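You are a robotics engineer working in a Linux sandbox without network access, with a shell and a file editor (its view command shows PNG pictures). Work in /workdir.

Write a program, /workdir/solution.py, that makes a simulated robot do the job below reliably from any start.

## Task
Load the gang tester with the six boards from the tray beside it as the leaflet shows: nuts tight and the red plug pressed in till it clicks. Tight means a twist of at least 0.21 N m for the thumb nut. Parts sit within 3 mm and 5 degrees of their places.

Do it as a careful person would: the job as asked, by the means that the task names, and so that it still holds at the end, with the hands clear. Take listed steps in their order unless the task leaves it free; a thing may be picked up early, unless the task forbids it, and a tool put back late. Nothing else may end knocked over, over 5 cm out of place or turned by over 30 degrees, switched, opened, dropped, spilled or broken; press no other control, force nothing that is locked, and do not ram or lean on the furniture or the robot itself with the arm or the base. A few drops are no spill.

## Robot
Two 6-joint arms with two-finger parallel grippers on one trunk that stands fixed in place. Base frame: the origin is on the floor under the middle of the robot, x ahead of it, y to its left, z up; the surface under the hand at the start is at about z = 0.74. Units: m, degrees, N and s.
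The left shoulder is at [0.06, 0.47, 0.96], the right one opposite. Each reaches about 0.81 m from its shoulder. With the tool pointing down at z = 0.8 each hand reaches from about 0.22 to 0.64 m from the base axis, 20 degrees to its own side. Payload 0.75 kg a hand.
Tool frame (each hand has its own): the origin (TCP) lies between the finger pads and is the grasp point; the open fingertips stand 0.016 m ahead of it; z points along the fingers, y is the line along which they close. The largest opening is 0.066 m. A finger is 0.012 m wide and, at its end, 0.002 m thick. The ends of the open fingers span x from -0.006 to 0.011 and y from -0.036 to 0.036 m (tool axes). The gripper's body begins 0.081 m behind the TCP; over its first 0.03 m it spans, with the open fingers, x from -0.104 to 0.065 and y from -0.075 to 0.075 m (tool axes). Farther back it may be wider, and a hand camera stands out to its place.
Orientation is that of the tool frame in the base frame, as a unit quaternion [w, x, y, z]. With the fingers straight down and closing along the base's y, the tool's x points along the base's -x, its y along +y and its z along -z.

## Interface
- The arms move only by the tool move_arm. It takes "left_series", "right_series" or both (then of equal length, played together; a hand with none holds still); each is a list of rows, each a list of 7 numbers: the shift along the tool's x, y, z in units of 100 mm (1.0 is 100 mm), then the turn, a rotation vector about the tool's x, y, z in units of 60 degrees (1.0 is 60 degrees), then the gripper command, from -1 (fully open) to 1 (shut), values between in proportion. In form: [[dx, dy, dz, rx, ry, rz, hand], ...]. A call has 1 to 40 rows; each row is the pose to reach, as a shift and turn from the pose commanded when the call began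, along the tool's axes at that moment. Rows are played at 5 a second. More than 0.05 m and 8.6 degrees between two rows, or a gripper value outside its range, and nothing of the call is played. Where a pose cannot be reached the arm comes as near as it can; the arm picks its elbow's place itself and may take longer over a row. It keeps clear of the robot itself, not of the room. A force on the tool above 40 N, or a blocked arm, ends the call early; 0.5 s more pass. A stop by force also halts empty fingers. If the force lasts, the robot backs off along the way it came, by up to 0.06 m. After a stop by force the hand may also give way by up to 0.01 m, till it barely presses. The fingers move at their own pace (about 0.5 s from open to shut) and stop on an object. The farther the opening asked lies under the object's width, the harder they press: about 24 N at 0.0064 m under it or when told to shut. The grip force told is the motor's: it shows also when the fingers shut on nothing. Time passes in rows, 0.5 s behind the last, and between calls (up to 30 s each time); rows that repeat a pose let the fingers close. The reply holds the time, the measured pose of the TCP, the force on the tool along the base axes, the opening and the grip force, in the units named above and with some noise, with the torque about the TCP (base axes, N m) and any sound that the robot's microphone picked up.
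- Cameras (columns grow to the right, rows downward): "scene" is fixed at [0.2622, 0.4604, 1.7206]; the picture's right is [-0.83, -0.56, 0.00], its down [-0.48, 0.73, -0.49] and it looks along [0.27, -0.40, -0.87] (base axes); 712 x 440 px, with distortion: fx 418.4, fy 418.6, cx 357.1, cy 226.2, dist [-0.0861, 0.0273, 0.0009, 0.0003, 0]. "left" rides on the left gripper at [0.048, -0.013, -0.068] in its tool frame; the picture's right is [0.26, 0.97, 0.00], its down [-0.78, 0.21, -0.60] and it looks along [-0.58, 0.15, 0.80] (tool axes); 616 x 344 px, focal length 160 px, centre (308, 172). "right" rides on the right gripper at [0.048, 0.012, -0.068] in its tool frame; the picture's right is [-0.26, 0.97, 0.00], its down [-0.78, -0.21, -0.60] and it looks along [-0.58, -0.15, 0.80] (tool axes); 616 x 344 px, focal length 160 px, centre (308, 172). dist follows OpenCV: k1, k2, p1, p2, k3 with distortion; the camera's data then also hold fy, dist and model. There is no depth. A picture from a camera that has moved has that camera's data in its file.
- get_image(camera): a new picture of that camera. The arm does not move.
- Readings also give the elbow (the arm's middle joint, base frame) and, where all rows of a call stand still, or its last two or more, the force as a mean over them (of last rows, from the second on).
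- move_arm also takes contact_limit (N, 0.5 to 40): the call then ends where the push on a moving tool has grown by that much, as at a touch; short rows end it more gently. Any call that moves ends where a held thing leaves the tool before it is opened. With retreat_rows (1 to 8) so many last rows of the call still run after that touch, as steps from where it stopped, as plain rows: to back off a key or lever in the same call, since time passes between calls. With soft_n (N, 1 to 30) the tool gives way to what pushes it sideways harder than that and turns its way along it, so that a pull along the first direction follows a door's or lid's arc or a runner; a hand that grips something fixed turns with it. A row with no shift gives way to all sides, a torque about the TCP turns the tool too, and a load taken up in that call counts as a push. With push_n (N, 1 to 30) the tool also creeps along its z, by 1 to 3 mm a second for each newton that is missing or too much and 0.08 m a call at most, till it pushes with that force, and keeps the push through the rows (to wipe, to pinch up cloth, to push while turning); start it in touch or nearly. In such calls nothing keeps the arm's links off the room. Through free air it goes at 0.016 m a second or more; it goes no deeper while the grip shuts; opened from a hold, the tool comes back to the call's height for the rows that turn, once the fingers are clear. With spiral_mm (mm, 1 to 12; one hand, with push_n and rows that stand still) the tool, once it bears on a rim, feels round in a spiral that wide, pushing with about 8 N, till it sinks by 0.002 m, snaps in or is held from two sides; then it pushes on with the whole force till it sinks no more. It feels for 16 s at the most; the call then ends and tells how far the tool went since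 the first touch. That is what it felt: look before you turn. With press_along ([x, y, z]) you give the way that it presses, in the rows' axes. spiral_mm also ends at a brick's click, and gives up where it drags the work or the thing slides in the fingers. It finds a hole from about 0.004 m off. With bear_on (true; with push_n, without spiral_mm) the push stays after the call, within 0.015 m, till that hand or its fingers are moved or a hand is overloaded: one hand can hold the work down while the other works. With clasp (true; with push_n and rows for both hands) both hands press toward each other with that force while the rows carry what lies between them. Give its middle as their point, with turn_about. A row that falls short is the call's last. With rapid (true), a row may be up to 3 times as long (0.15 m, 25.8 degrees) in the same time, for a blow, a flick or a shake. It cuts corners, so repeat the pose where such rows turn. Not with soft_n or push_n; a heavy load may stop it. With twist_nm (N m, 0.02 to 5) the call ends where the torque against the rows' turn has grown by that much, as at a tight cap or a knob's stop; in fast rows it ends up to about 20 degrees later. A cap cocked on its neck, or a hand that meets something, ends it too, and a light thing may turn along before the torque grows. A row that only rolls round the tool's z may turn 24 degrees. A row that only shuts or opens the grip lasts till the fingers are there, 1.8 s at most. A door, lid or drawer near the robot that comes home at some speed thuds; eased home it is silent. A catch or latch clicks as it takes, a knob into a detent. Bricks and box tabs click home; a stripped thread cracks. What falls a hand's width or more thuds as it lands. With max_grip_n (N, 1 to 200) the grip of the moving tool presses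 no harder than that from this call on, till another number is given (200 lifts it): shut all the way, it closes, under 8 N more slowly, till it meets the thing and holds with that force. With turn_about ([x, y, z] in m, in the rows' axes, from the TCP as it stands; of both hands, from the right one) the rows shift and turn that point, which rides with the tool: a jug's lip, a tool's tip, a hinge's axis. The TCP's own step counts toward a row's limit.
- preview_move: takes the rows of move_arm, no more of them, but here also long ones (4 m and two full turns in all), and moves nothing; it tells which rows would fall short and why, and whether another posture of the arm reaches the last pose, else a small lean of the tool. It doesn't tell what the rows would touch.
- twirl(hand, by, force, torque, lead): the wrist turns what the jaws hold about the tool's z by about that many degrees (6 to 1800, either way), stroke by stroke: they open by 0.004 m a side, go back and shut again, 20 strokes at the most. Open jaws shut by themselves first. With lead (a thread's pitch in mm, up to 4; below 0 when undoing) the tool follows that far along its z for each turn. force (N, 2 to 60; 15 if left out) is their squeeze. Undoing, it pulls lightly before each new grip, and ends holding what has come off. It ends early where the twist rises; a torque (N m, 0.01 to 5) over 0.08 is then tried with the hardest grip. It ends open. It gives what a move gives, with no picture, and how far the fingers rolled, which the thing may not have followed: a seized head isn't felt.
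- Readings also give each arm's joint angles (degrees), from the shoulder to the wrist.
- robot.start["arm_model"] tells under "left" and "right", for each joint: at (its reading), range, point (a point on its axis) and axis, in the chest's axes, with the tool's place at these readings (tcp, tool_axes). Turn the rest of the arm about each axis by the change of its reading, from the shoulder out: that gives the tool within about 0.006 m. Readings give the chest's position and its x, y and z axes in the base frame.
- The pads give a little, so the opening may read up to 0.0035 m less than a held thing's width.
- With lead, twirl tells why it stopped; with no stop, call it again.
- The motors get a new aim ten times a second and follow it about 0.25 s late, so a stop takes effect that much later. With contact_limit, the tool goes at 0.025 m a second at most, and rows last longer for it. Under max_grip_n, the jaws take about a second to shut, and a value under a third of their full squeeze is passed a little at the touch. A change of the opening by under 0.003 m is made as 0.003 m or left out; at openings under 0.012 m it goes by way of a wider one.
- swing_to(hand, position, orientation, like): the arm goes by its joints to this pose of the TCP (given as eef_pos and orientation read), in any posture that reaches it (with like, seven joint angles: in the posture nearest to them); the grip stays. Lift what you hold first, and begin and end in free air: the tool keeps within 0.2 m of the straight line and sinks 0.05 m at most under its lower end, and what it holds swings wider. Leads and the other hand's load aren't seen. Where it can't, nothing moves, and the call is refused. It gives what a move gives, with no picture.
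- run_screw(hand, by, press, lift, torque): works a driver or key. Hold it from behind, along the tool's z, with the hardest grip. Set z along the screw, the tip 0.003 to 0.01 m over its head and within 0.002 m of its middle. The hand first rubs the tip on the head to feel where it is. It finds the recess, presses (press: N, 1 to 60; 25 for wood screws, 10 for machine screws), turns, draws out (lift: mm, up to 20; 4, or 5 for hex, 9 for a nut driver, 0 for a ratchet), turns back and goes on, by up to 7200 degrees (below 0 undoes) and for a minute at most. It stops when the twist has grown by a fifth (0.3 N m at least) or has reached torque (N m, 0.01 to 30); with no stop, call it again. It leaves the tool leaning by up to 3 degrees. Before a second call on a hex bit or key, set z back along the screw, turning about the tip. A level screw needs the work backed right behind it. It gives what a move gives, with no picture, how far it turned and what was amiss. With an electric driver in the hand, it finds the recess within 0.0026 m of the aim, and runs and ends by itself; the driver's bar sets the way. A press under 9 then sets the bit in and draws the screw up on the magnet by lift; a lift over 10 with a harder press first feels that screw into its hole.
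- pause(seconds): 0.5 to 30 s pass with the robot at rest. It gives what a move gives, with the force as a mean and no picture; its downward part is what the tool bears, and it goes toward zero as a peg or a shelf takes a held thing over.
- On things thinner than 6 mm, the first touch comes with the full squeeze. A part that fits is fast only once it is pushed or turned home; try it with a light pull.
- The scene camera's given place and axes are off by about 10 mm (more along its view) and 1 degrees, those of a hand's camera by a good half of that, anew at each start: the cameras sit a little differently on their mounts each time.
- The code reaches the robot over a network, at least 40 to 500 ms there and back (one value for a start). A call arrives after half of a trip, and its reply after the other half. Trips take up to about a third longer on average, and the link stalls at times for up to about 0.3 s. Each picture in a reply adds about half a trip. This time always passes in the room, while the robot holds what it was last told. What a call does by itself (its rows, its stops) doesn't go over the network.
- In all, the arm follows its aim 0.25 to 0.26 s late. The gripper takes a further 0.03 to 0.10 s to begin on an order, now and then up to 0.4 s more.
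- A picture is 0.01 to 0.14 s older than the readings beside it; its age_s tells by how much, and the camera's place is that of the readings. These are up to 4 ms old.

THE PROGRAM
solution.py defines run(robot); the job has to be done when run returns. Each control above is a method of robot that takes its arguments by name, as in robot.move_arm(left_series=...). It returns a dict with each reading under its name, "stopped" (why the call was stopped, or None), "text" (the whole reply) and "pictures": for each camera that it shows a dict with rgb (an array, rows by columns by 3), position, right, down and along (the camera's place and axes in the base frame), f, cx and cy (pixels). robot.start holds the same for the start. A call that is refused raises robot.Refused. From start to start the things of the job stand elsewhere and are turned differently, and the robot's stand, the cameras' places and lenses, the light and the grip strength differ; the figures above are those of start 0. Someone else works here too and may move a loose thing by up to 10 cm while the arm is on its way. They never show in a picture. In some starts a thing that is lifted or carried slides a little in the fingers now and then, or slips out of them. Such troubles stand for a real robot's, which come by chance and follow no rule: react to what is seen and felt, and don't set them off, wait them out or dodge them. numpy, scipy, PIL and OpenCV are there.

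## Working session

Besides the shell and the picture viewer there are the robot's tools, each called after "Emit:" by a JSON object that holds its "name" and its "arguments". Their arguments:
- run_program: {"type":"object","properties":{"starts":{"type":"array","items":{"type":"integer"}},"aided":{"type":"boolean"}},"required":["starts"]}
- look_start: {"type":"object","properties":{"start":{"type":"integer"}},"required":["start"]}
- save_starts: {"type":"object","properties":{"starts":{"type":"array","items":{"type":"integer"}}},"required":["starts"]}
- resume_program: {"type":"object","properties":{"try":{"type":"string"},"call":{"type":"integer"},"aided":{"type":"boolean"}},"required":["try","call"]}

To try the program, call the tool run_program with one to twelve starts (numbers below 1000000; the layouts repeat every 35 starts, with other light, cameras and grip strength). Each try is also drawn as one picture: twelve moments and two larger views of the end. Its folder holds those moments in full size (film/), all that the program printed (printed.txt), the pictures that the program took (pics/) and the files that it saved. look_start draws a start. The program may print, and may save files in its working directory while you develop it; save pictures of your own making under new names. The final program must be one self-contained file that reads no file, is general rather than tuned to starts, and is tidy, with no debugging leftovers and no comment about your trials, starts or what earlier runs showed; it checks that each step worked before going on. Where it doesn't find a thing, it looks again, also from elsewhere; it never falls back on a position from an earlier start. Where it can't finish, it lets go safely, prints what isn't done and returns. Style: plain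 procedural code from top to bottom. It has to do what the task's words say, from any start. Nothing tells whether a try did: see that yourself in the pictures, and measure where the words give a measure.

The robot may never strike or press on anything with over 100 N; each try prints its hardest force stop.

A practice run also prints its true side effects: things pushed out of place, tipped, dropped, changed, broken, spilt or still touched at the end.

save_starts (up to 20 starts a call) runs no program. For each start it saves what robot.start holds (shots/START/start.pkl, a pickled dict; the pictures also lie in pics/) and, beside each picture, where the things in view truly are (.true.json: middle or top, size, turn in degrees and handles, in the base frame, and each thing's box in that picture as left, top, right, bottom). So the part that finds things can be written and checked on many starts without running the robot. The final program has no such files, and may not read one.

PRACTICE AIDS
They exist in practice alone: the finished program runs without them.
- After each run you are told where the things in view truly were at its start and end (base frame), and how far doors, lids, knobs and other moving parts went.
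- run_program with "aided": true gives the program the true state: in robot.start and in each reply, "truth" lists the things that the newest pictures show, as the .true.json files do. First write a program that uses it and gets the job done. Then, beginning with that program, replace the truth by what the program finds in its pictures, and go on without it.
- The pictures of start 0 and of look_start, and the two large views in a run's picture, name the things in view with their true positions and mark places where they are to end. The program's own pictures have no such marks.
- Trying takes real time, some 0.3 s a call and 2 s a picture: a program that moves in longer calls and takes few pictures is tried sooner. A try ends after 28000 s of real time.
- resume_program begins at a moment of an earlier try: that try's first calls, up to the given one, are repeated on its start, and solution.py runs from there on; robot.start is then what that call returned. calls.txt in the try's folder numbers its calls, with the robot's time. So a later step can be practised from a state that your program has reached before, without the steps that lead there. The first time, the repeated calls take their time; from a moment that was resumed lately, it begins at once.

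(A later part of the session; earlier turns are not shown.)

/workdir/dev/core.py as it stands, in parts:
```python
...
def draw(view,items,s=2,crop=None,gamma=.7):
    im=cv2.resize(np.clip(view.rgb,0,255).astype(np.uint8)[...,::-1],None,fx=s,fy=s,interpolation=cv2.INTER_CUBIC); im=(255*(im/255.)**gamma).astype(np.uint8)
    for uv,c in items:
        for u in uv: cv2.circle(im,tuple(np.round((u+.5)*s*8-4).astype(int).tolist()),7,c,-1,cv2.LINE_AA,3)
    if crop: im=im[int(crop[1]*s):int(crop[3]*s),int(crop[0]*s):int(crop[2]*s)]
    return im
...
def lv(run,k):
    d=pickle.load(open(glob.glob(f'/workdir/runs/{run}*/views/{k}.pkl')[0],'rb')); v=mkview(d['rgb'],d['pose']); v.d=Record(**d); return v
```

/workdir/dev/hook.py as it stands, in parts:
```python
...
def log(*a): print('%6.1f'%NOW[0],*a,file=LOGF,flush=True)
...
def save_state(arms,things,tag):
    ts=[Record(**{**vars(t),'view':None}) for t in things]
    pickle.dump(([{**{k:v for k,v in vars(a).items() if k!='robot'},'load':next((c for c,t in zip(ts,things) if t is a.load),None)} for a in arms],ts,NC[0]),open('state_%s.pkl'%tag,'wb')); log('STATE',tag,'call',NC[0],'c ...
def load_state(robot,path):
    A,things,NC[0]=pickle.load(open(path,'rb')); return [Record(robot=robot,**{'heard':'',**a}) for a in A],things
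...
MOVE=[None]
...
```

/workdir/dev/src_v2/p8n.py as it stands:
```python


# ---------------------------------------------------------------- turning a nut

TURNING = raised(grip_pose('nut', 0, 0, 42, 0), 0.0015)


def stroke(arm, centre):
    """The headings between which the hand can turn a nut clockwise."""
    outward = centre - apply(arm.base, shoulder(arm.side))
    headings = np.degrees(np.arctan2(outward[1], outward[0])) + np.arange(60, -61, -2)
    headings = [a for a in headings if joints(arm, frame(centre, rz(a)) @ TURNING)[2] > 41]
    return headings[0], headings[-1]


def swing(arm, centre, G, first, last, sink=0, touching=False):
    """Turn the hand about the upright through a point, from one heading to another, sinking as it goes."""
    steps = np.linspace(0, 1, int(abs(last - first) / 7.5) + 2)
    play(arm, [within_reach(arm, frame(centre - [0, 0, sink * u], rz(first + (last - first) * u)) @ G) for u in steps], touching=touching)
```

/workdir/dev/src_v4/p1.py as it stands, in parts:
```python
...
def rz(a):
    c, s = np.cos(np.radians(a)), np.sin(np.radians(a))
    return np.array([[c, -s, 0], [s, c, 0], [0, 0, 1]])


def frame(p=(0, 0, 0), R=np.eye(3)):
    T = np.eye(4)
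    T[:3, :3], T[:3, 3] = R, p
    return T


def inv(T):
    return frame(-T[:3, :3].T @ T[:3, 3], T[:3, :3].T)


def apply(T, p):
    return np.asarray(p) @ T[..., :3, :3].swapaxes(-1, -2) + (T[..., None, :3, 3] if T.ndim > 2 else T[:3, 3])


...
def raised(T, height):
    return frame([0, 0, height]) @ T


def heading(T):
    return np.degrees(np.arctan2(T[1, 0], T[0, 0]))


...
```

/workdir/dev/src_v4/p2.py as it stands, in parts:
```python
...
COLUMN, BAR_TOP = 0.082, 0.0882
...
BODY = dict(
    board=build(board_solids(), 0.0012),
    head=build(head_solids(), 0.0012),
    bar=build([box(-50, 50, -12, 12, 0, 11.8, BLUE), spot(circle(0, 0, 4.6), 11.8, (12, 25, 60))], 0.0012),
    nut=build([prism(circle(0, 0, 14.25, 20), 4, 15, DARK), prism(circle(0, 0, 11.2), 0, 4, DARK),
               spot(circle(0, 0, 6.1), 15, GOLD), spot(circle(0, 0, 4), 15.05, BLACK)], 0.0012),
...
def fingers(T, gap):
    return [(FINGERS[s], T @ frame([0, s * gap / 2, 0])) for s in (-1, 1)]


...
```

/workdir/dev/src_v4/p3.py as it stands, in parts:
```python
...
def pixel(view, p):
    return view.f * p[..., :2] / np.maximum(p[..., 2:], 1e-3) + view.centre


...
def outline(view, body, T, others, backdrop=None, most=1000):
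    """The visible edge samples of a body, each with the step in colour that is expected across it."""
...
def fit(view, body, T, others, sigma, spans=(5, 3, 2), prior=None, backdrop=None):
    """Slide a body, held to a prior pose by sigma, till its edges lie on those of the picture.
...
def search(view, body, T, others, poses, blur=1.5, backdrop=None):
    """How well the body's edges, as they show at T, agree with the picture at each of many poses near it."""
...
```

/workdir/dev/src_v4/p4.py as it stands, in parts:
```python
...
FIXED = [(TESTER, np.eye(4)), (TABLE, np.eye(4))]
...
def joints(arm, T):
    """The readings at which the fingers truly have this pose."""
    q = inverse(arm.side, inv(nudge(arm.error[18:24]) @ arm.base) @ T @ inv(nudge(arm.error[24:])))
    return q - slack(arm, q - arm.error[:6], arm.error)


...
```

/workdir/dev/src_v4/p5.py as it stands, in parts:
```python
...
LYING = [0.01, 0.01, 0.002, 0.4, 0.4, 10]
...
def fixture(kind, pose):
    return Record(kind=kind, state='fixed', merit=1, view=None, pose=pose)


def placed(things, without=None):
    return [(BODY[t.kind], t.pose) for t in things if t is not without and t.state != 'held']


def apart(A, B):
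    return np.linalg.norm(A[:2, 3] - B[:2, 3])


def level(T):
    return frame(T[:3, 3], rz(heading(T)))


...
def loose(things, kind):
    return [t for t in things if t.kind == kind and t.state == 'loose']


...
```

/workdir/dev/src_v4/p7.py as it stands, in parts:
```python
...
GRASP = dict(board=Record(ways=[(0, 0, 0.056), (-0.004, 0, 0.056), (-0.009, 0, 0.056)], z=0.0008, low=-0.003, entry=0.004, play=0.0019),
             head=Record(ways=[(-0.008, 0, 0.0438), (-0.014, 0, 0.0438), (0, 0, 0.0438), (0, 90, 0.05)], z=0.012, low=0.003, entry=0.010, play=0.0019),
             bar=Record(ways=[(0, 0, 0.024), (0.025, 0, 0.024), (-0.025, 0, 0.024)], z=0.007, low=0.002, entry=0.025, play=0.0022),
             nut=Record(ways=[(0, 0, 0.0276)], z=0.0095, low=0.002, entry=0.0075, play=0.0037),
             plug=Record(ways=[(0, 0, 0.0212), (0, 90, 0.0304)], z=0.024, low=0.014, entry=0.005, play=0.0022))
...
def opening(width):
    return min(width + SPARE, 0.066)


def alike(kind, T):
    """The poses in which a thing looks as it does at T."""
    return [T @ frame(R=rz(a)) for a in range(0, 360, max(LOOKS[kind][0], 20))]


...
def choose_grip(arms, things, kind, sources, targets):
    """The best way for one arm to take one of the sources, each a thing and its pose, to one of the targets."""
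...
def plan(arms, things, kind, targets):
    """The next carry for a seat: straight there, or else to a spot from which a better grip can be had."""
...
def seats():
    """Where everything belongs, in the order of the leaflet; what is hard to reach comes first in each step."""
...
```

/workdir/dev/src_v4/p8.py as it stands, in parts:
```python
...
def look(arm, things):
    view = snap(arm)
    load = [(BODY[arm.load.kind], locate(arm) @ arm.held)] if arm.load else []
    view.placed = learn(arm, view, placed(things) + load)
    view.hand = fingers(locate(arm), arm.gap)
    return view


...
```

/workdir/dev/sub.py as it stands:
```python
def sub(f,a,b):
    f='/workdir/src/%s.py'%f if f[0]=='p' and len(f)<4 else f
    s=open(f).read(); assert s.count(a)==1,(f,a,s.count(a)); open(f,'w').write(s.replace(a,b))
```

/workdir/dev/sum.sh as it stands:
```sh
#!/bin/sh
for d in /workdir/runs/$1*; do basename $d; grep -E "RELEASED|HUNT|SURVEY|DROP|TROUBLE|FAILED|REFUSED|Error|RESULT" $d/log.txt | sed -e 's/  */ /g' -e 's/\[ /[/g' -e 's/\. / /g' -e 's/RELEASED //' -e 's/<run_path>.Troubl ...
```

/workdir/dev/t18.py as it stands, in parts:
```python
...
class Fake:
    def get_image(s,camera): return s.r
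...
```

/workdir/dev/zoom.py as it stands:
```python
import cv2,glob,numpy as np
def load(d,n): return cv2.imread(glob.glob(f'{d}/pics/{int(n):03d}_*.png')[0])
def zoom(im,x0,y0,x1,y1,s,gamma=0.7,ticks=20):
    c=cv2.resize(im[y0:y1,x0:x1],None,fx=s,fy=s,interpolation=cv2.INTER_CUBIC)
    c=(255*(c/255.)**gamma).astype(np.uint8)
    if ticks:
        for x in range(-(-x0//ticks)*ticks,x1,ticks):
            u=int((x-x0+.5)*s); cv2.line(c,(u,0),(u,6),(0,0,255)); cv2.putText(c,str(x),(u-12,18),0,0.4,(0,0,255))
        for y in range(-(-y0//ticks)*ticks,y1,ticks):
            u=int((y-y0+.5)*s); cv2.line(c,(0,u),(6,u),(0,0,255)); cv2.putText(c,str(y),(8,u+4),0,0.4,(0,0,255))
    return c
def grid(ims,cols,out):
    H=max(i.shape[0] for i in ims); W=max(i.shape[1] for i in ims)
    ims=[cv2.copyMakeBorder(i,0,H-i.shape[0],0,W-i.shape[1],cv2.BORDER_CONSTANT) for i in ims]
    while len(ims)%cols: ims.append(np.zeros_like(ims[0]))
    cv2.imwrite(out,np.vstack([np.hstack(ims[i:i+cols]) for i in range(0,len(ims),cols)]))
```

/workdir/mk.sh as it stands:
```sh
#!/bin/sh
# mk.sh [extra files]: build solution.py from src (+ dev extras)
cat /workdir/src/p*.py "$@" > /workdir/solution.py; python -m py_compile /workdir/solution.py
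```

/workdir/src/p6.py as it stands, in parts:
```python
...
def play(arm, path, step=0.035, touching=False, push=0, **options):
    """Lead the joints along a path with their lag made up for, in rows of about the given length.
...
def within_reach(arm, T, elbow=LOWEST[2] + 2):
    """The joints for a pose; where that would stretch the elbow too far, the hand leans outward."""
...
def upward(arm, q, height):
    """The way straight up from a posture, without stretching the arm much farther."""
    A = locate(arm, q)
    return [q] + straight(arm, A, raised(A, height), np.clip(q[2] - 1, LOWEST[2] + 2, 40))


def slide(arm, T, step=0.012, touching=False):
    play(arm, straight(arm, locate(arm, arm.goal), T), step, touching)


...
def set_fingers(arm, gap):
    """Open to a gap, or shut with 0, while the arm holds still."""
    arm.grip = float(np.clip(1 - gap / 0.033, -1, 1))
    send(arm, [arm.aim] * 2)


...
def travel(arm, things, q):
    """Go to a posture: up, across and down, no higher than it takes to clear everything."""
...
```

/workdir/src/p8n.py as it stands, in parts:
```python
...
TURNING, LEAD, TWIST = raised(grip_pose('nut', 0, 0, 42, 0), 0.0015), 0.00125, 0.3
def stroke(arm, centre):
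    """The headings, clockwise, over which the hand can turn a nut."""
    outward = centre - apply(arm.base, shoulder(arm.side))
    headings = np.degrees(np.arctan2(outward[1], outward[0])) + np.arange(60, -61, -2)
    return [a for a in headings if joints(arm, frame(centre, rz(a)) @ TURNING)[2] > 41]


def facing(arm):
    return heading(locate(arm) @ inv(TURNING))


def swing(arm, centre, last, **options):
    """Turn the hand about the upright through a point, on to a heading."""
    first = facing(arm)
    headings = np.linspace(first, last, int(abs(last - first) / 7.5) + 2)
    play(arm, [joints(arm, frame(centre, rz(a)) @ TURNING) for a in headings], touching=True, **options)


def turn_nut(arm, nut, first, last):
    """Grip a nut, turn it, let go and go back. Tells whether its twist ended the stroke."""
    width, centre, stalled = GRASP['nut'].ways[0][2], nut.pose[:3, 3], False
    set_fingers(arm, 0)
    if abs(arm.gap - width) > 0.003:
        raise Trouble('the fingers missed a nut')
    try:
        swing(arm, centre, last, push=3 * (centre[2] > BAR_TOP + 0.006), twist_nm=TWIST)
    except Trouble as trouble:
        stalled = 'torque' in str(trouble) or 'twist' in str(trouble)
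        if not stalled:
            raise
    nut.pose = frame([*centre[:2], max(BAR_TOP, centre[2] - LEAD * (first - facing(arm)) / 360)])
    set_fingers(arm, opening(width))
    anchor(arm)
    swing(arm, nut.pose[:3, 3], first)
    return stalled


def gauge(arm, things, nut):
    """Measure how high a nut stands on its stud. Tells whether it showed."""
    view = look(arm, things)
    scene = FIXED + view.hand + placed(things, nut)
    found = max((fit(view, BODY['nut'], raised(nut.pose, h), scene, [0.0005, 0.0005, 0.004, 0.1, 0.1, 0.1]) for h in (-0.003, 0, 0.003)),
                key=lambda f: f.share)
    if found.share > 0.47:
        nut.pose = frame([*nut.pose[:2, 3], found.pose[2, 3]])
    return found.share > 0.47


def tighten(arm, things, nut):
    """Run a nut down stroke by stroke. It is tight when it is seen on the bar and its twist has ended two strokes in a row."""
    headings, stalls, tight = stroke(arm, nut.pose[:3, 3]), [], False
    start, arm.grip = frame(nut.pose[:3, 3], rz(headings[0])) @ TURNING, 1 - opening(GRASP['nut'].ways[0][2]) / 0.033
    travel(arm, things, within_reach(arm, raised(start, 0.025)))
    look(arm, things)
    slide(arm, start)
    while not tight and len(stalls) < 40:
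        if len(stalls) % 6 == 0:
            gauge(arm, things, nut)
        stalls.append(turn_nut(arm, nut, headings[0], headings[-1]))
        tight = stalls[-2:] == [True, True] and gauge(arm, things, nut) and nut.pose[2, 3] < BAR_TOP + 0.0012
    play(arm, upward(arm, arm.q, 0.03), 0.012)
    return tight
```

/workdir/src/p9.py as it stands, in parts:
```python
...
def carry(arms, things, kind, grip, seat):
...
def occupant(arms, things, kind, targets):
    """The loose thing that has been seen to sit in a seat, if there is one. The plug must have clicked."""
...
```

```bash
cd /workdir/dev; cat > t61.py <<'EOF'
from core import *
def desc(o):
    if o.cost==np.inf: return None
    z=o.G[:3,2]; return '%s c%.1f p%.0f %s from q%s'%(o.arm.name[0],o.cost,np.degrees(np.arctan2(z[0],-z[2])),'flip' if o.G[1,1]<0 else '',joints(o.arm,o.source@o.G).round())
LF=pickle.load(open('leaflets.pkl','rb'))
for run in ('026_start8','025_start7','025_start0','026_start11'):
    A,things,_=pickle.load(open(f'/workdir/runs/{run}/state_15.pkl','rb')); arms=[Record(**a) for a in A]
    things.append(fixture('leaflet',LF[run]))
    print(run,[(t.kind,(t.pose[:2,3]*1e3).round().tolist()) for t in things if t.state=='loose'])
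    for nut in loose(things,'nut'):
        T=[t for t in things if t.kind!='nut' or t is nut]
        print('  ',(nut.pose[:2,3]*1e3).round(),[(desc(g),'relay' if g.cost<np.inf and apart(g.target,seat)>.01 else '') for kind,seat in seats()[15:18] for g in [plan(arms,T,kind,alike(kind,seat))]])
EOF
python t61.py
```

```text
026_start8 [('nut', [183.0, -330.0]), ('nut', [94.0, -479.0]), ('nut', [76.0, -418.0])]
   [ 183. -330.] [('r c3.0 p-36  from q[  12.   66.   45.  -14.   37. -157.]', ''), ('r c3.7 p-45  from q[  12.   62.   58.  -31.   21. -140.]', ''), ('r c3.0 p-36  from q[  12.   66.   45.  -14.   37. -157.]', '')]
   [  94. -479.] [('r c2.4 p-30  from q[  7.  65.  44. -34.  73. -84.]', ''), ('r c3.4 p45 flip from q[-12.  49.  86.  76.  30.  79.]', ''), ('r c1.8 p15 flip from q[ -6.  56.  58.   8.  57. 147.]', '')]
   [  76. -418.] [('r c2.7 p-30  from q[ 13.  57.  62. -37.  61. -85.]', ''), ('r c3.7 p-45  from q[ 18.  59.  66. -56.  62. -68.]', ''), ('r c2.2 p-15  from q[   8.   58.   54.  -18.   66. -102.]', '')]
025_start7 [('nut', [218.0, -354.0]), ('nut', [14.0, -403.0]), ('nut', [-82.0, -506.0]), ('plug', [-166.0, -383.0])]
   [ 218. -354.] [('r c5.7 p48 flip from q[  1.  68.  47.  44.  27. 122.]', 'relay'), ('r c5.7 p48 flip from q[  1.  68.  47.  44.  27. 122.]', 'relay'), ('r c5.7 p48 flip from q[  1.  68.  47.  44.  27. 122.]', 'relay')]
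   [  14. -403.] [('r c1.8 p27 flip from q[ -1.  36. 103.  35.  19. 124.]', ''), ('r c2.4 p-45  from q[ 19.  63.  56. -38.  85. -54.]', ''), ('r c1.2 p-12  from q[ 4. 56. 58.  2. 77. -2.]', '')]
   [ -82. -506.] [('r c2.0 p27 flip from q[-17.  27. 123.  65.  17.  82.]', ''), ('r c2.7 p45 flip from q[-29.  35. 122.  87.  41.  34.]', ''), ('r c1.5 p-12  from q[-9. 40. 91. -0. 60. -9.]', '')]
025_start0 [('nut', [175.0, -414.0]), ('nut', [79.0, -446.0]), ('nut', [17.0, -469.0]), ('plug', [-94.0, -510.0])]
   [ 175. -414.] [('r c1.6 p-30  from q[ -2.  65.  44.  18.  47. 146.]', ''), ('r c2.3 p45 flip from q[ -3.  59.  63.  52.  26. 112.]', ''), ('r c1.6 p-30  from q[ -2.  65.  44.  18.  47. 146.]', '')]
   [  79. -446.] [('r c1.6 p-30  from q[ 10.  63.  49. -31.  74. -80.]', ''), ('r c2.3 p45 flip from q[-13.  50.  84.  71.  40.  70.]', ''), ('r c1.0 p-15  from q[  5.  61.  48. -15.  73. -92.]', '')]
   [  17. -469.] [('r c2.4 p-30  from q[  6.  65.  45. -23.  91. -51.]', ''), ('r c3.0 p45 flip from q[-18.  44.  99.  79.  41.  54.]', ''), ('r c1.8 p15 flip from q[ -6.  42.  88.  13.  40. 143.]', '')]
026_start11 [('nut', [181.0, -394.0]), ('nut', [51.0, -485.0]), ('nut', [39.0, -416.0])]
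   [ 181. -394.] [('r c2.9 p-30  from q[   6.   66.   43.  -10.   44. -158.]', ''), ('r c3.4 p-45  from q[  12.   66.   50.  -49.   41. -105.]', ''), ('r c2.9 p-30  from q[   6.   66.   43.  -10.   44. -158.]', '')]
   [  51. -485.] [('r c3.0 p-27  from q[  5.  57.  60. -28.  69. -77.]', ''), ('r c3.7 p-45  from q[ 10.  63.  56. -45.  76. -66.]', ''), ('r c2.6 p15 flip from q[ -7.  46.  79.  11.  42. 151.]', '')]
   [  39. -416.] [('r c2.8 p-27  from q[ 12.  63.  49. -24.  82. -64.]', ''), ('r c3.5 p-45  from q[ 18.  60.  62. -46.  74. -63.]', ''), ('r c2.4 p15 flip from q[ -0.  44.  83.  11.  40. 151.]', '')]
```

Emit:
{"name": "resume_program", "arguments": {"try": "026_start16", "call": 562, "aided": true}}

```text
start 16: the program ran to its end; ended at 2059 s after 463 calls; force stops 0; side effects: none; picture: runs/027_start16/film.png
truly, at the start (base frame, m): untested board middle [0.617, 0.392, 0.777], turned -95.0 degrees; probe head middle [0.456, -0.278, 0.751], turned -55.0 degrees; untested board middle [0.61, 0.319, 0.777], turned -95.0 degrees; probe head middle [0.366, -0.28, 0.751], turned -84.0 degrees; untested board middle [0.604, 0.245, 0.777], turned -95.0 degrees; probe head middle [0.431, -0.409, 0.751], turned -88.0 degrees; untested board middle [0.514, 0.402, 0.777], turned -95.0 degrees; probe head middle [0.535, -0.253, 0.751], turned -96.0 degrees; untested board middle [0.507, 0.328, 0.777], turned -95.0 degrees; probe head middle [0.535, -0.339, 0.751], turned -85.0 degrees; untested board middle [0.5, 0.255, 0.777], turned -95.0 degrees; probe head middle [0.543, -0.407, 0.751], turned -87.0 degrees; clamp bar middle [0.644, -0.271, 0.746], turned -85.0 degrees; clamp bar middle [0.653, -0.32, 0.746], turned -90.0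 degrees; clamp bar middle [0.714, -0.37, 0.746], turned -87.0 degrees; thumb nut middle [0.617, -0.382, 0.747], turned -86.0 degrees
truly, at the end (base frame, m): untested board middle [0.624, 0.052, 0.797], turned -90.0 degrees; probe head middle [0.525, 0.052, 0.808], turned 91.0 degrees; untested board middle [0.491, -0.03, 0.797], turned 90.0 degrees; probe head middle [0.591, 0.052, 0.809], turned -90.0 degrees; untested board middle [0.491, -0.112, 0.797], turned 90.0 degrees; probe head middle [0.525, -0.031, 0.808], turned 92.0 degrees; untested board middle [0.624, -0.113, 0.797], turned -90.0 degrees; probe head middle [0.525, -0.113, 0.808], turned 92.0 degrees; untested board middle [0.624, -0.03, 0.797], turned -90.0 degrees; probe head middle [0.591, -0.03, 0.809], turned -90.0 degrees; untested board middle [0.492, 0.052, 0.797], turned 90.0 degrees; probe head middle [0.591, -0.112, 0.809], turned -90.0 degrees; clamp bar middle [0.557, -0.031, 0.822], turned -88.0 degrees; clamp bar middle [0.559, 0.052, 0.822], turned 91.0 degrees; clamp bar middle [0.557, -0.113, 0.822], turned -88.0 degrees; thumb nut middle [0.558, 0.052, 0.835], turned -148.0 degrees
done: boards, heads and bars seated, nuts tight, plug clicked in
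```

```bash
cd /workdir; cat > dev/tw.py <<'EOF'
import sys,re,glob
for r in sys.argv[1:]:
  for d in sorted(glob.glob(f'/workdir/runs/{r}*')):
    print('==',d.split('/')[-1],end='')
    for l in open(d+'/log.txt'):
        m=re.search(r'swing (\S+)>(\S+) at (\S+) (\S+) gap (\S+) Tz (\S+)',l)
        if m: print(' %s'%('%d'%round(100*float(m[6])) if m[4]=='free' else 'S%d/%d'%(float(m[1])-float(m[3]),round(100*float(m[6])))),end='')
        elif 'RELEASED nut' in l: print('\n',end='')
        elif 'gauge' in l: print(' [%s%s]'%(l.split()[4],'' if 'True' in l else '?'),end='')
        elif 'TROUBLE' in l or 'RESULT t' in l: print(' !',*l.split()[-3:],end='')
    print()
EOF
python dev/tw.py 027; grep TEXT runs/027*/log.txt | cut -c1-420 | head -3; grep -E "STALL" runs/027*/log.txt | cut -c1-150; dev/sum.sh 027
```

```text
== 027_start16
 [95.1] 20 22 17 15 15 18 [92.9] 13 16 15 19 16 16 [90.8] 21 17 21 18 16 16 [88.7] 15 20 17 S85/-54 S2/-37 [87.5] ! right True 87.5
 [95.8] 16 22 15 15 18 20 [93.7] 20 20 17 20 20 23 [91.4] 20 19 19 5 22 23 [89.3] 19 24 S91/-50 S3/-58 [88.1] ! left True 88.1
 [95.0] 25 21 18 23 16 18 [92.5] 20 21 22 19 16 20 [90.0] 14 18 20 25 20 25 [87.6] S37/-46 S2/-22 [87.6] ! right True 87.6
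1397.9 TEXT move_arm | right joints allow a turn about the tool's z of: [110.0, -240.0] stopped in row 12 (right hand): the torque grew by the amount asked; the commanded pose is now the measured one
1405.9 TEXT move_arm | right joints allow a turn about the tool's z of: [250.0, -90.0] stopped in row 2 (right hand): the torque grew by the amount asked; the commanded pose is now the measured one
1701.6 TEXT move_arm | left joints allow a turn about the tool's z of: [100.0, -240.0] stopped in row 13 (left hand): the torque grew by the amount asked; the commanded pose is now the measured one
1398.8   swing 91>-9 at 6 STALL gap 26.9 Tz -0.54 F [-0.4  1.4 -1. ] err [0.8 2.2 2.7]
1406.7   swing 91>-9 at 89 STALL gap 26.6 Tz -0.37 F [11.8  5.4  3. ] err [-0.2 -0.5 -0. ]
1702.4   swing 14>-92 at -77 STALL gap 26.9 Tz -0.50 F [-2.9  0.3 -3.8] err [-0.8 -1.5 -0.1]
1710.7   swing 14>-92 at 11 STALL gap 26.9 Tz -0.58 F [ 6.2 -9.6  2.9] err [ 0.7 -0.2 -0.6]
1999.9   swing 95>-25 at 58 STALL gap 26.6 Tz -0.46 F [ 3.1  1.4 -4.1] err [-1.3 -1.5  1.3]
2007.3   swing 95>-25 at 93 STALL gap 27.8 Tz -0.22 F [ 3.9  2.2 -2.7] err [-0.5 -0.1 -0.2]
027_start16
1139.2 nut 0.92/131 [0.3 -0.1 -0 0.2 0.2 -0 ] up 0.1 far
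1412.1 RESULT tighten right True 87.5
1447.7 nut 0.87/135 [-0.4 -0.1 1.2 0.2 -0.6 -0.5] up 1.3 [-0.5 81.8 103 ] y-100 t0
1716.2 RESULT tighten left True 88.1
1755.8 nut 0.76/140 [-0.1 -0.1 -0.3 -0.1 -0.5 0.1] up -0.2 far
2013.2 RESULT tighten right True 87.6
2047.4 RESULT press True snap F [-1.9 -1 10.6]
2051.1 plug 0.74/125 [-1 -0 2.9 -2.4 -1 -1.2] up 3.6 
2013.2 STATE 18 call 994 cpu 56 real 1265
```

```bash
cd /workdir; cat > dev/ex14.py <<'EOF'
def yawlog(arm,things,tag):
    M=MOVE[0]; out=arm.robot.get_image(camera=arm.name); tr=TRUTH[0]; tr=tr['things'] if isinstance(tr,dict) else tr
    n=[t for t in tr if 'nut' in t['name']]
    log('Y',tag,[(t['yaw'],t['centre'][2]) for t in n],'hand %.1f'%facing(arm),'Tz %.2f'%M[arm.name+'_torque'][2],'F',np.array(M[arm.name+'_ft_force']),'gap %.1f'%(arm.gap*1e3))
def raw(arm,things,centre,by,tag,step=7.5,**k):
    first=facing(arm); hs=np.linspace(first,first-by,int(by/step)+2)
    global anchor; keep=anchor; anchor=lambda a:None; st=False
    try: play(arm,[joints(arm,frame(centre,rz(a))@TURNING) for a in hs],touching=True,step=.035 if step>7 else step/300,**k)
    except Trouble: st=True
    anchor=keep
    yawlog(arm,things,tag+(' stall' if st else ' free'))
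    if st:
        anchor(arm); yawlog(arm,things,'  anchored')
    set_fingers(arm,.04); yawlog(arm,things,'  open'); anchor(arm); swing(arm,centre,first)
    return st
def main(robot):
    arms,things=load_state(robot,'/workdir/runs/026_start16/state_15.pkl'); things.append(fixture('leaflet',pickle.load(open('/workdir/dev/leaflets.pkl','rb'))['026_start16']))
    keep=min(loose(things,'nut'),key=lambda t:apart(t.pose,frame([.059,-.352,0])))
    kind,seat=seats()[15]; grip=choose_grip(arms,things,kind,[(keep,T) for T in alike(kind,level(keep.pose))],alike(kind,seat)); TARGET[0]=grip.target
    carry(arms,things,kind,grip,seat); nut=occupant(arms,things,kind,alike(kind,seat)); arm=arms[1]
    headings=stroke(arm,nut.pose[:3,3]); start, arm.grip = frame(nut.pose[:3, 3], rz(headings[0])) @ TURNING, 1 - .04 / 0.033
    travel(arm, things, within_reach(arm, raised(start, 0.025))); look(arm, things); slide(arm, start)
    for k in range(19):
        if k%6==0: gauge(arm,things,nut)
        turn_nut(arm,nut,headings[0],headings[-1]); yawlog(arm,things,'k%d'%k)
    gauge(arm,things,nut); save_state(arms,things,'k19'); c=np.array([0,0,BAR_TOP])
    for k in range(10):
        set_fingers(arm,0)
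        if raw(arm,things,c,100,'run',twist_nm=.3): break
    for k in range(3): set_fingers(arm,0); yawlog(arm,things,'  shut'); raw(arm,things,c,100,'again',twist_nm=.3)
    for k in range(2): set_fingers(arm,0); yawlog(arm,things,'  shut'); raw(arm,things,c,30,'slow',2,twist_nm=.3)
    for by in (4,8,12,16,25,40): set_fingers(arm,0); yawlog(arm,things,'  shut'); raw(arm,things,c,by,'plain %d'%by)
    for k in range(2): set_fingers(arm,0); yawlog(arm,things,'  shut'); raw(arm,things,c,100,'again',twist_nm=.3)
EOF
./mk.sh dev/hook.py dev/ex14.py
```

```text
(no output)
```

Emit:
{"name": "resume_program", "arguments": {"try": "026_start16", "call": 562, "aided": true}}

```text
start 16: the program ran to its end; ended at 1515 s after 282 calls; force stops 0; side effects: none; picture: runs/028_start16/film.png
truly, at the start (base frame, m): untested board middle [0.617, 0.392, 0.777], turned -95.0 degrees; probe head middle [0.456, -0.278, 0.751], turned -55.0 degrees; untested board middle [0.61, 0.319, 0.777], turned -95.0 degrees; probe head middle [0.366, -0.28, 0.751], turned -84.0 degrees; untested board middle [0.604, 0.245, 0.777], turned -95.0 degrees; probe head middle [0.431, -0.409, 0.751], turned -88.0 degrees; untested board middle [0.514, 0.402, 0.777], turned -95.0 degrees; probe head middle [0.535, -0.253, 0.751], turned -96.0 degrees; untested board middle [0.507, 0.328, 0.777], turned -95.0 degrees; probe head middle [0.535, -0.339, 0.751], turned -85.0 degrees; untested board middle [0.5, 0.255, 0.777], turned -95.0 degrees; probe head middle [0.543, -0.407, 0.751], turned -87.0 degrees; clamp bar middle [0.644, -0.271, 0.746], turned -85.0 degrees; clamp bar middle [0.653, -0.32, 0.746], turned -90.0 degrees; clamp bar middle [0.714, -0.37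, 0.746], turned -87.0 degrees; thumb nut middle [0.617, -0.382, 0.747], turned -86.0 degrees
truly, at the end (base frame, m): untested board middle [0.624, 0.052, 0.797], turned -90.0 degrees; probe head middle [0.525, 0.052, 0.809], turned 90.0 degrees; untested board middle [0.491, -0.03, 0.797], turned 90.0 degrees; probe head middle [0.591, 0.052, 0.809], turned -90.0 degrees; untested board middle [0.491, -0.112, 0.797], turned 90.0 degrees; probe head middle [0.525, -0.031, 0.808], turned 92.0 degrees; untested board middle [0.624, -0.113, 0.797], turned -90.0 degrees; probe head middle [0.525, -0.112, 0.809], turned 90.0 degrees; untested board middle [0.624, -0.03, 0.797], turned -90.0 degrees; probe head middle [0.591, -0.03, 0.809], turned -90.0 degrees; untested board middle [0.492, 0.052, 0.797], turned 90.0 degrees; probe head middle [0.591, -0.112, 0.809], turned -90.0 degrees; clamp bar middle [0.557, -0.031, 0.822], turned -88.0 degrees; clamp bar middle [0.559, 0.051, 0.822], turned 90.0 degrees; clamp bar middle [0.559, -0.112, 0.822], turned -90.0 degrees; thumb nut middle [0.558, -0.03, 0.835], turned -132.0 degrees
```

```bash
cd /workdir; grep -E " Y |Error|STATE" runs/028*/log.txt | sed -e 's/  */ /g' -e 's/\[ /[/g' | cut -c1-120 | tail -72
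```

```text
1168.7 Y k0 [(165.0, 0.843)] hand 91.1 Tz -0.15 F [-12.8 -7.2 1. ] gap 39.6
1180.5 Y k1 [(60.0, 0.842)] hand 90.9 Tz -0.13 F [-9.6 -4.5 1.4] gap 39.8
1192.0 Y k2 [(-34.0, 0.842)] hand 90.7 Tz -0.18 F [-14. -8. 0.4] gap 39.8
1203.2 Y k3 [(-133.0, 0.842)] hand 91.0 Tz -0.01 F [-6.4 -3.2 1. ] gap 39.1
1215.1 Y k4 [(126.0, 0.841)] hand 90.6 Tz -0.15 F [-13.1 -6.7 0.6] gap 39.8
1226.7 Y k5 [(18.0, 0.841)] hand 90.9 Tz -0.12 F [-12.2 -8.2 1.2] gap 39.1
1239.2 Y k6 [(-79.0, 0.841)] hand 90.7 Tz -0.15 F [-13.1 -7.9 1.1] gap 39.8
1250.3 Y k7 [(-177.0, 0.84)] hand 90.9 Tz -0.12 F [-13.4 -8. 1.7] gap 39.1
1261.5 Y k8 [(81.0, 0.84)] hand 91.0 Tz -0.10 F [-9. -4.1 1.5] gap 39.8
1273.4 Y k9 [(-29.0, 0.839)] hand 90.9 Tz -0.15 F [-12.8 -7.3 1.5] gap 39.8
1285.4 Y k10 [(-124.0, 0.839)] hand 90.7 Tz -0.14 F [-12.8 -7. 0.5] gap 39.8
1297.2 Y k11 [(136.0, 0.839)] hand 91.2 Tz -0.15 F [-12.2 -7.6 1. ] gap 39.4
1310.3 Y k12 [(34.0, 0.838)] hand 90.9 Tz -0.03 F [-10.8 -5.8 1.2] gap 39.8
1321.4 Y k13 [(-70.0, 0.838)] hand 90.9 Tz -0.13 F [-13.2 -7.2 1.5] gap 39.6
1333.5 Y k14 [(-169.0, 0.838)] hand 90.8 Tz -0.14 F [-12.4 -7.4 1. ] gap 39.8
1345.0 Y k15 [(100.0, 0.837)] hand 91.0 Tz -0.14 F [-12.3 -7.1 1. ] gap 39.4
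1356.5 Y k16 [(2.0, 0.837)] hand 90.8 Tz -0.16 F [-12.7 -8.1 0.9] gap 39.4
1367.6 Y k17 [(-100.0, 0.837)] hand 90.9 Tz -0.10 F [-12. -7.1 1.9] gap 39.8
1380.2 Y k18 [(156.0, 0.836)] hand 90.9 Tz -0.17 F [-12.2 -6.6 0.8] gap 39.6
1380.2 STATE k19 call 707 cpu 22 real 196
1386.8 Y run free [(57.0, 0.836)] hand -9.2 Tz 0.17 F [-5.4 -8.1 1.9] gap 26.9
1388.7 Y open [(57.0, 0.836)] hand -9.3 Tz 0.09 F [-3.2 -4. -0.1] gap 39.8
1398.2 Y run free [(-40.0, 0.836)] hand -9.0 Tz 0.19 F [-8.8 -10.6 1.6] gap 28.1
1400.3 Y open [(-40.0, 0.836)] hand -9.1 Tz 0.13 F [-2.9 -4. -0.3] gap 40.1
1410.5 Y run stall [(-119.0, 0.835)] hand -7.3 Tz 0.12 F [-2.1 -1.4 0.2] gap 26.9
1411.4 Y anchored [(-119.0, 0.835)] hand -7.3 Tz 0.12 F [-2.1 -1.4 0.2] gap 26.9
1412.7 Y open [(-119.0, 0.835)] hand -7.3 Tz 0.08 F [-1.6 -1.8 -1.3] gap 39.8
1418.3 Y shut [(-119.0, 0.835)] hand 91.2 Tz -0.14 F [-10.8 -5.5 1. ] gap 27.6
1419.9 Y again stall [(-124.0, 0.835)] hand 76.7 Tz -0.34 F [-5.9 -1.9 -2.4] gap 26.9
1420.8 Y anchored [(-124.0, 0.835)] hand 76.7 Tz -0.34 F [-5.9 -1.9 -2.4] gap 26.6
1422.5 Y open [(-124.0, 0.835)] hand 76.7 Tz -0.12 F [-0.4 -0.8 -0.2] gap 39.6
1425.8 Y shut [(-124.0, 0.835)] hand 91.5 Tz -0.25 F [-14.4 -9. 1.8] gap 28.3
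1427.6 Y again stall [(-126.0, 0.835)] hand 75.3 Tz -0.35 F [-4.9 -1.6 -3.6] gap 26.9
1428.5 Y anchored [(-126.0, 0.835)] hand 75.4 Tz -0.35 F [-4.9 -1.6 -3.6] gap 26.9
1429.8 Y open [(-126.0, 0.835)] hand 75.4 Tz 0.06 F [4.2 2.4 -1.1] gap 39.8
1433.2 Y shut [(-126.0, 0.835)] hand 91.5 Tz -0.19 F [-13.4 -9.2 1.2] gap 28.6
1435.0 Y again stall [(-127.0, 0.835)] hand 74.2 Tz -0.37 F [-4.8 -2.1 -2.7] gap 26.9
1435.9 Y anchored [(-127.0, 0.835)] hand 74.4 Tz -0.37 F [-4.8 -2.1 -2.7] gap 26.6
1437.8 Y open [(-127.0, 0.835)] hand 74.4 Tz -0.12 F [-1.1 -1.1 -0.5] gap 39.6
1441.6 Y shut [(-127.0, 0.835)] hand 91.7 Tz -0.01 F [-7.3 -3.7 1.5] gap 28.8
1446.5 Y slow free [(-131.0, 0.835)] hand 64.3 Tz 0.61 F [4.3 1.4 -0.4] gap 27.4
1447.8 Y open [(-131.0, 0.835)] hand 61.6 Tz 0.16 F [9.9 6.4 -2.6] gap 40.3
1451.5 Y shut [(-131.0, 0.835)] hand 91.8 Tz -0.06 F [-6.1 -4.4 2.2] gap 28.8
1456.1 Y slow free [(-132.0, 0.835)] hand 64.4 Tz 0.65 F [8.6 3. -0.4] gap 27.1
1457.4 Y open [(-132.0, 0.835)] hand 61.9 Tz 0.13 F [8.5 6.1 -3.6] gap 40.3
1461.1 Y shut [(-132.0, 0.835)] hand 92.0 Tz 0.13 F [7.5 4.1 4.6] gap 28.8
1462.2 Y plain 4 free [(-132.0, 0.835)] hand 88.9 Tz 0.37 F [16.3 10.9 -4.4] gap 28.8
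1464.1 Y open [(-132.0, 0.835)] hand 88.9 Tz -0.09 F [-6. -2.5 -1.2] gap 39.8
1467.2 Y shut [(-132.0, 0.835)] hand 91.7 Tz 0.05 F [-4.8 -1.5 1.2] gap 28.8
1468.5 Y plain 8 free [(-132.0, 0.835)] hand 83.9 Tz 0.29 F [15.3 10.3 -3.1] gap 28.6
1469.6 Y open [(-132.0, 0.835)] hand 83.5 Tz -0.16 F [3.9 2.4 -3.7] gap 40.6
1472.9 Y shut [(-132.0, 0.835)] hand 91.7 Tz -0.20 F [-13.3 -7.3 0.4] gap 28.8
1474.2 Y plain 12 free [(-132.0, 0.835)] hand 80.0 Tz 0.22 F [13.1 8.6 -2.8] gap 28.1
1475.3 Y open [(-132.0, 0.835)] hand 79.7 Tz 0.08 F [10.7 6. -3.6] gap 40.1
1478.6 Y shut [(-132.0, 0.835)] hand 92.0 Tz -0.34 F [-14.4 -7.9 2. ] gap 28.8
1480.1 Y plain 16 free [(-132.0, 0.835)] hand 76.1 Tz 0.09 F [13. 8.5 -2.3] gap 27.6
1481.2 Y open [(-132.0, 0.835)] hand 76.0 Tz 0.03 F [9.6 6.2 -3.3] gap 40.6
1484.7 Y shut [(-132.0, 0.835)] hand 92.2 Tz 0.16 F [0.5 -1.2 3. ] gap 28.8
1486.4 Y plain 25 free [(-132.0, 0.835)] hand 68.6 Tz 0.64 F [10.3 6.1 -3.4] gap 26.9
1487.7 Y open [(-132.0, 0.835)] hand 67.2 Tz -0.01 F [7. 5.1 -2.4] gap 39.8
1491.4 Y shut [(-132.0, 0.835)] hand 92.2 Tz 0.16 F [-3.2 -1.9 2. ] gap 28.8
1493.5 Y plain 40 free [(-132.0, 0.835)] hand 54.4 Tz 0.65 F [-1. -2.6 2.6] gap 28.3
1494.8 Y open [(-132.0, 0.835)] hand 52.2 Tz 0.07 F [5. 2.4 -1.8] gap 40.3
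1499.1 Y shut [(-132.0, 0.835)] hand 92.4 Tz -0.26 F [-10.9 -5.9 -0.1] gap 28.8
1501.2 Y again stall [(-132.0, 0.835)] hand 69.0 Tz -0.34 F [-6.6 -3.9 -0.9] gap 26.9
1502.1 Y anchored [(-132.0, 0.835)] hand 69.1 Tz -0.34 F [-6.6 -3.9 -0.9] gap 26.6
1503.8 Y open [(-132.0, 0.835)] hand 69.2 Tz -0.09 F [-0.8 -0.2 -0.2] gap 39.6
1507.3 Y shut [(-132.0, 0.835)] hand 92.4 Tz -0.20 F [-9.3 -5.8 3.2] gap 28.8
1509.5 Y again stall [(-132.0, 0.835)] hand 68.5 Tz -0.33 F [-6.4 -3.1 -2. ] gap 26.9
1510.6 Y anchored [(-132.0, 0.835)] hand 68.7 Tz -0.33 F [-6.4 -3.1 -2. ] gap 26.6
1512.5 Y open [(-132.0, 0.835)] hand 68.5 Tz -0.10 F [-0.7 -0.1 -0.5] gap 39.6
```

```bash
cd /workdir; cat > /tmp/e3.py <<'EOF'
import sys; sys.path.insert(0,'/workdir/dev')
from sub import sub
s=open('/workdir/src/p8n.py').read()
s=s[:s.index('def gauge')]+'''def gauge(arm, things, nut):
    """Measure how high a nut stands on its stud."""
    view = look(arm, things)
    scene = FIXED + view.hand + placed(things, nut)
    found = max((fit(view, BODY['nut'], raised(nut.pose, h), scene, [0.0005, 0.0005, 0.004, 0.1, 0.1, 0.1]) for h in (-0.003, 0, 0.003)),
                key=lambda f: f.share)
    if found.share > 0.47:
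        nut.pose = frame([*nut.pose[:2, 3], found.pose[2, 3]])


def tighten(arm, things, nut):
    """Run a nut down stroke by stroke. Tells whether it is tight: down on the bar, its twist has ended three strokes."""
    headings, stalled, stalls = stroke(arm, nut.pose[:3, 3]), False, 0
    start, arm.grip = frame(nut.pose[:3, 3], rz(headings[0])) @ TURNING, 1 - opening(GRASP['nut'].ways[0][2]) / 0.033
    travel(arm, things, within_reach(arm, raised(start, 0.025)))
    look(arm, things)
    slide(arm, start)
    for count in range(40):
        if stalled or count % 6 == 0:
            gauge(arm, things, nut)
        stalls += stalled and nut.pose[2, 3] < BAR_TOP + 0.0012
        if stalls == 3:
            break
        stalled = turn_nut(arm, nut, headings[0], headings[-1])
    play(arm, upward(arm, arm.q, 0.03), 0.012)
    return stalls == 3
'''
s=s.replace("stalled = 'torque' in str(trouble) or 'twist' in str(trouble)","stalled = 'torque' in str(trouble)")
open('/workdir/src/p8n.py','w').write(s)
EOF
python /tmp/e3.py; for r in 026_start8 026_start11 026_start5 026_start16 025_start0 025_start7; do echo $r; grep -B1 -E "gone \['|new \[\(" runs/$r/log.txt | grep -v "^--" | sed -e 's/  */ /g' -e 's/ call.*//' -e 's/cpu.*//' | paste - - | cut -c1-170; done
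```

```text
026_start8
 871.0 look 131	 871.0 update board0 head1 bar3 nut3 plug0 new [] gone ['plug'] 
1709.1 look 201	1709.1 update board0 head0 bar0 nut1 plug1 new [('plug', [-90.0, -498.0, -1.0, -7.0])] gone [] 
2206.9 look 273	2206.9 update board0 head0 bar0 nut0 plug1 new [] gone ['nut'] 
2226.5 look 274	2226.5 update board0 head0 bar0 nut0 plug1 new [] gone ['nut'] 
2273.1 look 276	2273.1 update board0 head0 bar0 nut1 plug1 new [('nut', [180.0, -329.0, -1.0, -11.0])] gone [] 
026_start11
 959.5 look 131	 959.5 update board0 head1 bar3 nut3 plug0 new [] gone ['plug'] 
1079.2 look 152	1079.2 update board0 head0 bar2 nut3 plug0 new [('bar', [-249.0, -62.0, -0.0, 93.0])] gone ['bar'] 
026_start5
 33.8 update board6 head4 bar3 nut4 plug0 new [] gone [] 	 33.8 update board6 head6 bar3 nut3 plug1 new [] gone ['nut'] 
026_start16
 575.4 look 73	 575.4 update board0 head6 bar3 nut3 plug1 new [] gone ['plug'] 
 741.9 look 102	 741.9 update board0 head4 bar3 nut3 plug1 new [('head', [-240.0, -52.0, 1.0, -89.0])] gone ['head'] 
025_start0
025_start7
 489.8 look 63	 489.8 update board1 head6 bar3 nut4 plug1 new [('board', [-228.0, 84.0, 3.0, 1.0])] gone ['board'] 
 711.9 look 100	 711.9 update board0 head4 bar3 nut3 plug1 new [] gone ['nut'] 
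```

```bash
cd /workdir/dev; cat > t62.py <<'EOF'
from core import *
ims=[]
for run,ks in (('026_start8',[131]),('026_start11',[131]),('026_start16',[73])):
  for k in ks:
    v=lv(run,k); d=v.d; hand=fingers(d.T,d.gap)
    for plug in [t for t in d.things if t[0]=='plug']:
        scene=FIXED+hand+[(BODY[t[0]],t[2]) for t in d.things if t is not plug]
        f=fit(v,BODY['plug'],plug[2],scene,LYING); uv=pixel(v,apply(inv(v.pose),plug[2][:3,3]))
        print(run,k,(plug[2][:3,3]*1e3).round(),round(heading(plug[2])),'%.2f/%d'%(f.share,f.count),(f.pose[:3,3]*1e3).round(),uv.round(),'dist',np.linalg.norm(v.pose[:3,3]-plug[2][:3,3]).round(2))
        u0=int(np.clip(uv[0]-60,0,616-120)); v0=int(np.clip(uv[1]-50,0,344-100))
        ims.append(draw(v,[(outline(v,BODY['plug'],plug[2],scene).uv,(0,255,0))],4,(u0,v0,u0+120,v0+100)))
cv2.imwrite('../v/n.png',np.hstack(ims))
# how the plug fits over all views that show it
for run in ('026_start8','026_start11','026_start16','026_start5'):
    o=[]; P=None
    for k in range(1,180):
        v=lv(run,k); d=v.d; hand=fingers(d.T,d.gap)
        ps=[t for t in d.things if t[0]=='plug' and t[2][1,3]<-.3]
        if ps: P=ps[0][2]
        if P is None or d.load: continue
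        scene=FIXED+hand+[(BODY[t[0]],t[2]) for t in d.things if t[0]!='plug']
        f=fit(v,BODY['plug'],P,scene,LYING)
        if f.count>=40: o.append('%d:%.2f/%d'%(k,f.share,f.count))
    print(run,*o)
EOF
python t62.py
```

```text
026_start8 131 [ -90. -495.    0.] 171 0.41/110 [ -90. -497.   -3.] [152.  47.] dist 0.16
026_start11 131 [ -71. -468.   -2.] 144 0.35/129 [ -72. -463.   -1.] [ 73. 173.] dist 0.27
026_start16 73 [-130. -464.   -2.] -16 0.63/35 [-130. -466.   -1.] [58. 37.] dist 0.23
026_start16 73 [-127. -412.   -0.] -1 0.01/69 [-126. -413.   -0.] [122.  24.] dist 0.19
026_start8 92:0.93/143 93:0.76/136 97:1.00/54 131:0.41/110 132:0.39/101 160:0.98/63
026_start11 39:0.98/135 88:0.88/83 89:0.92/98 96:0.77/61 97:0.85/41 101:0.91/108 110:0.82/165 111:0.85/125 131:0.35/129
026_start16 73:0.81/72 88:0.94/64 89:0.78/89 96:0.96/57
026_start5 6:0.98/44 52:0.98/51 86:0.99/138 87:0.95/87 108:0.93/165 109:0.93/123 122:0.85/116
```

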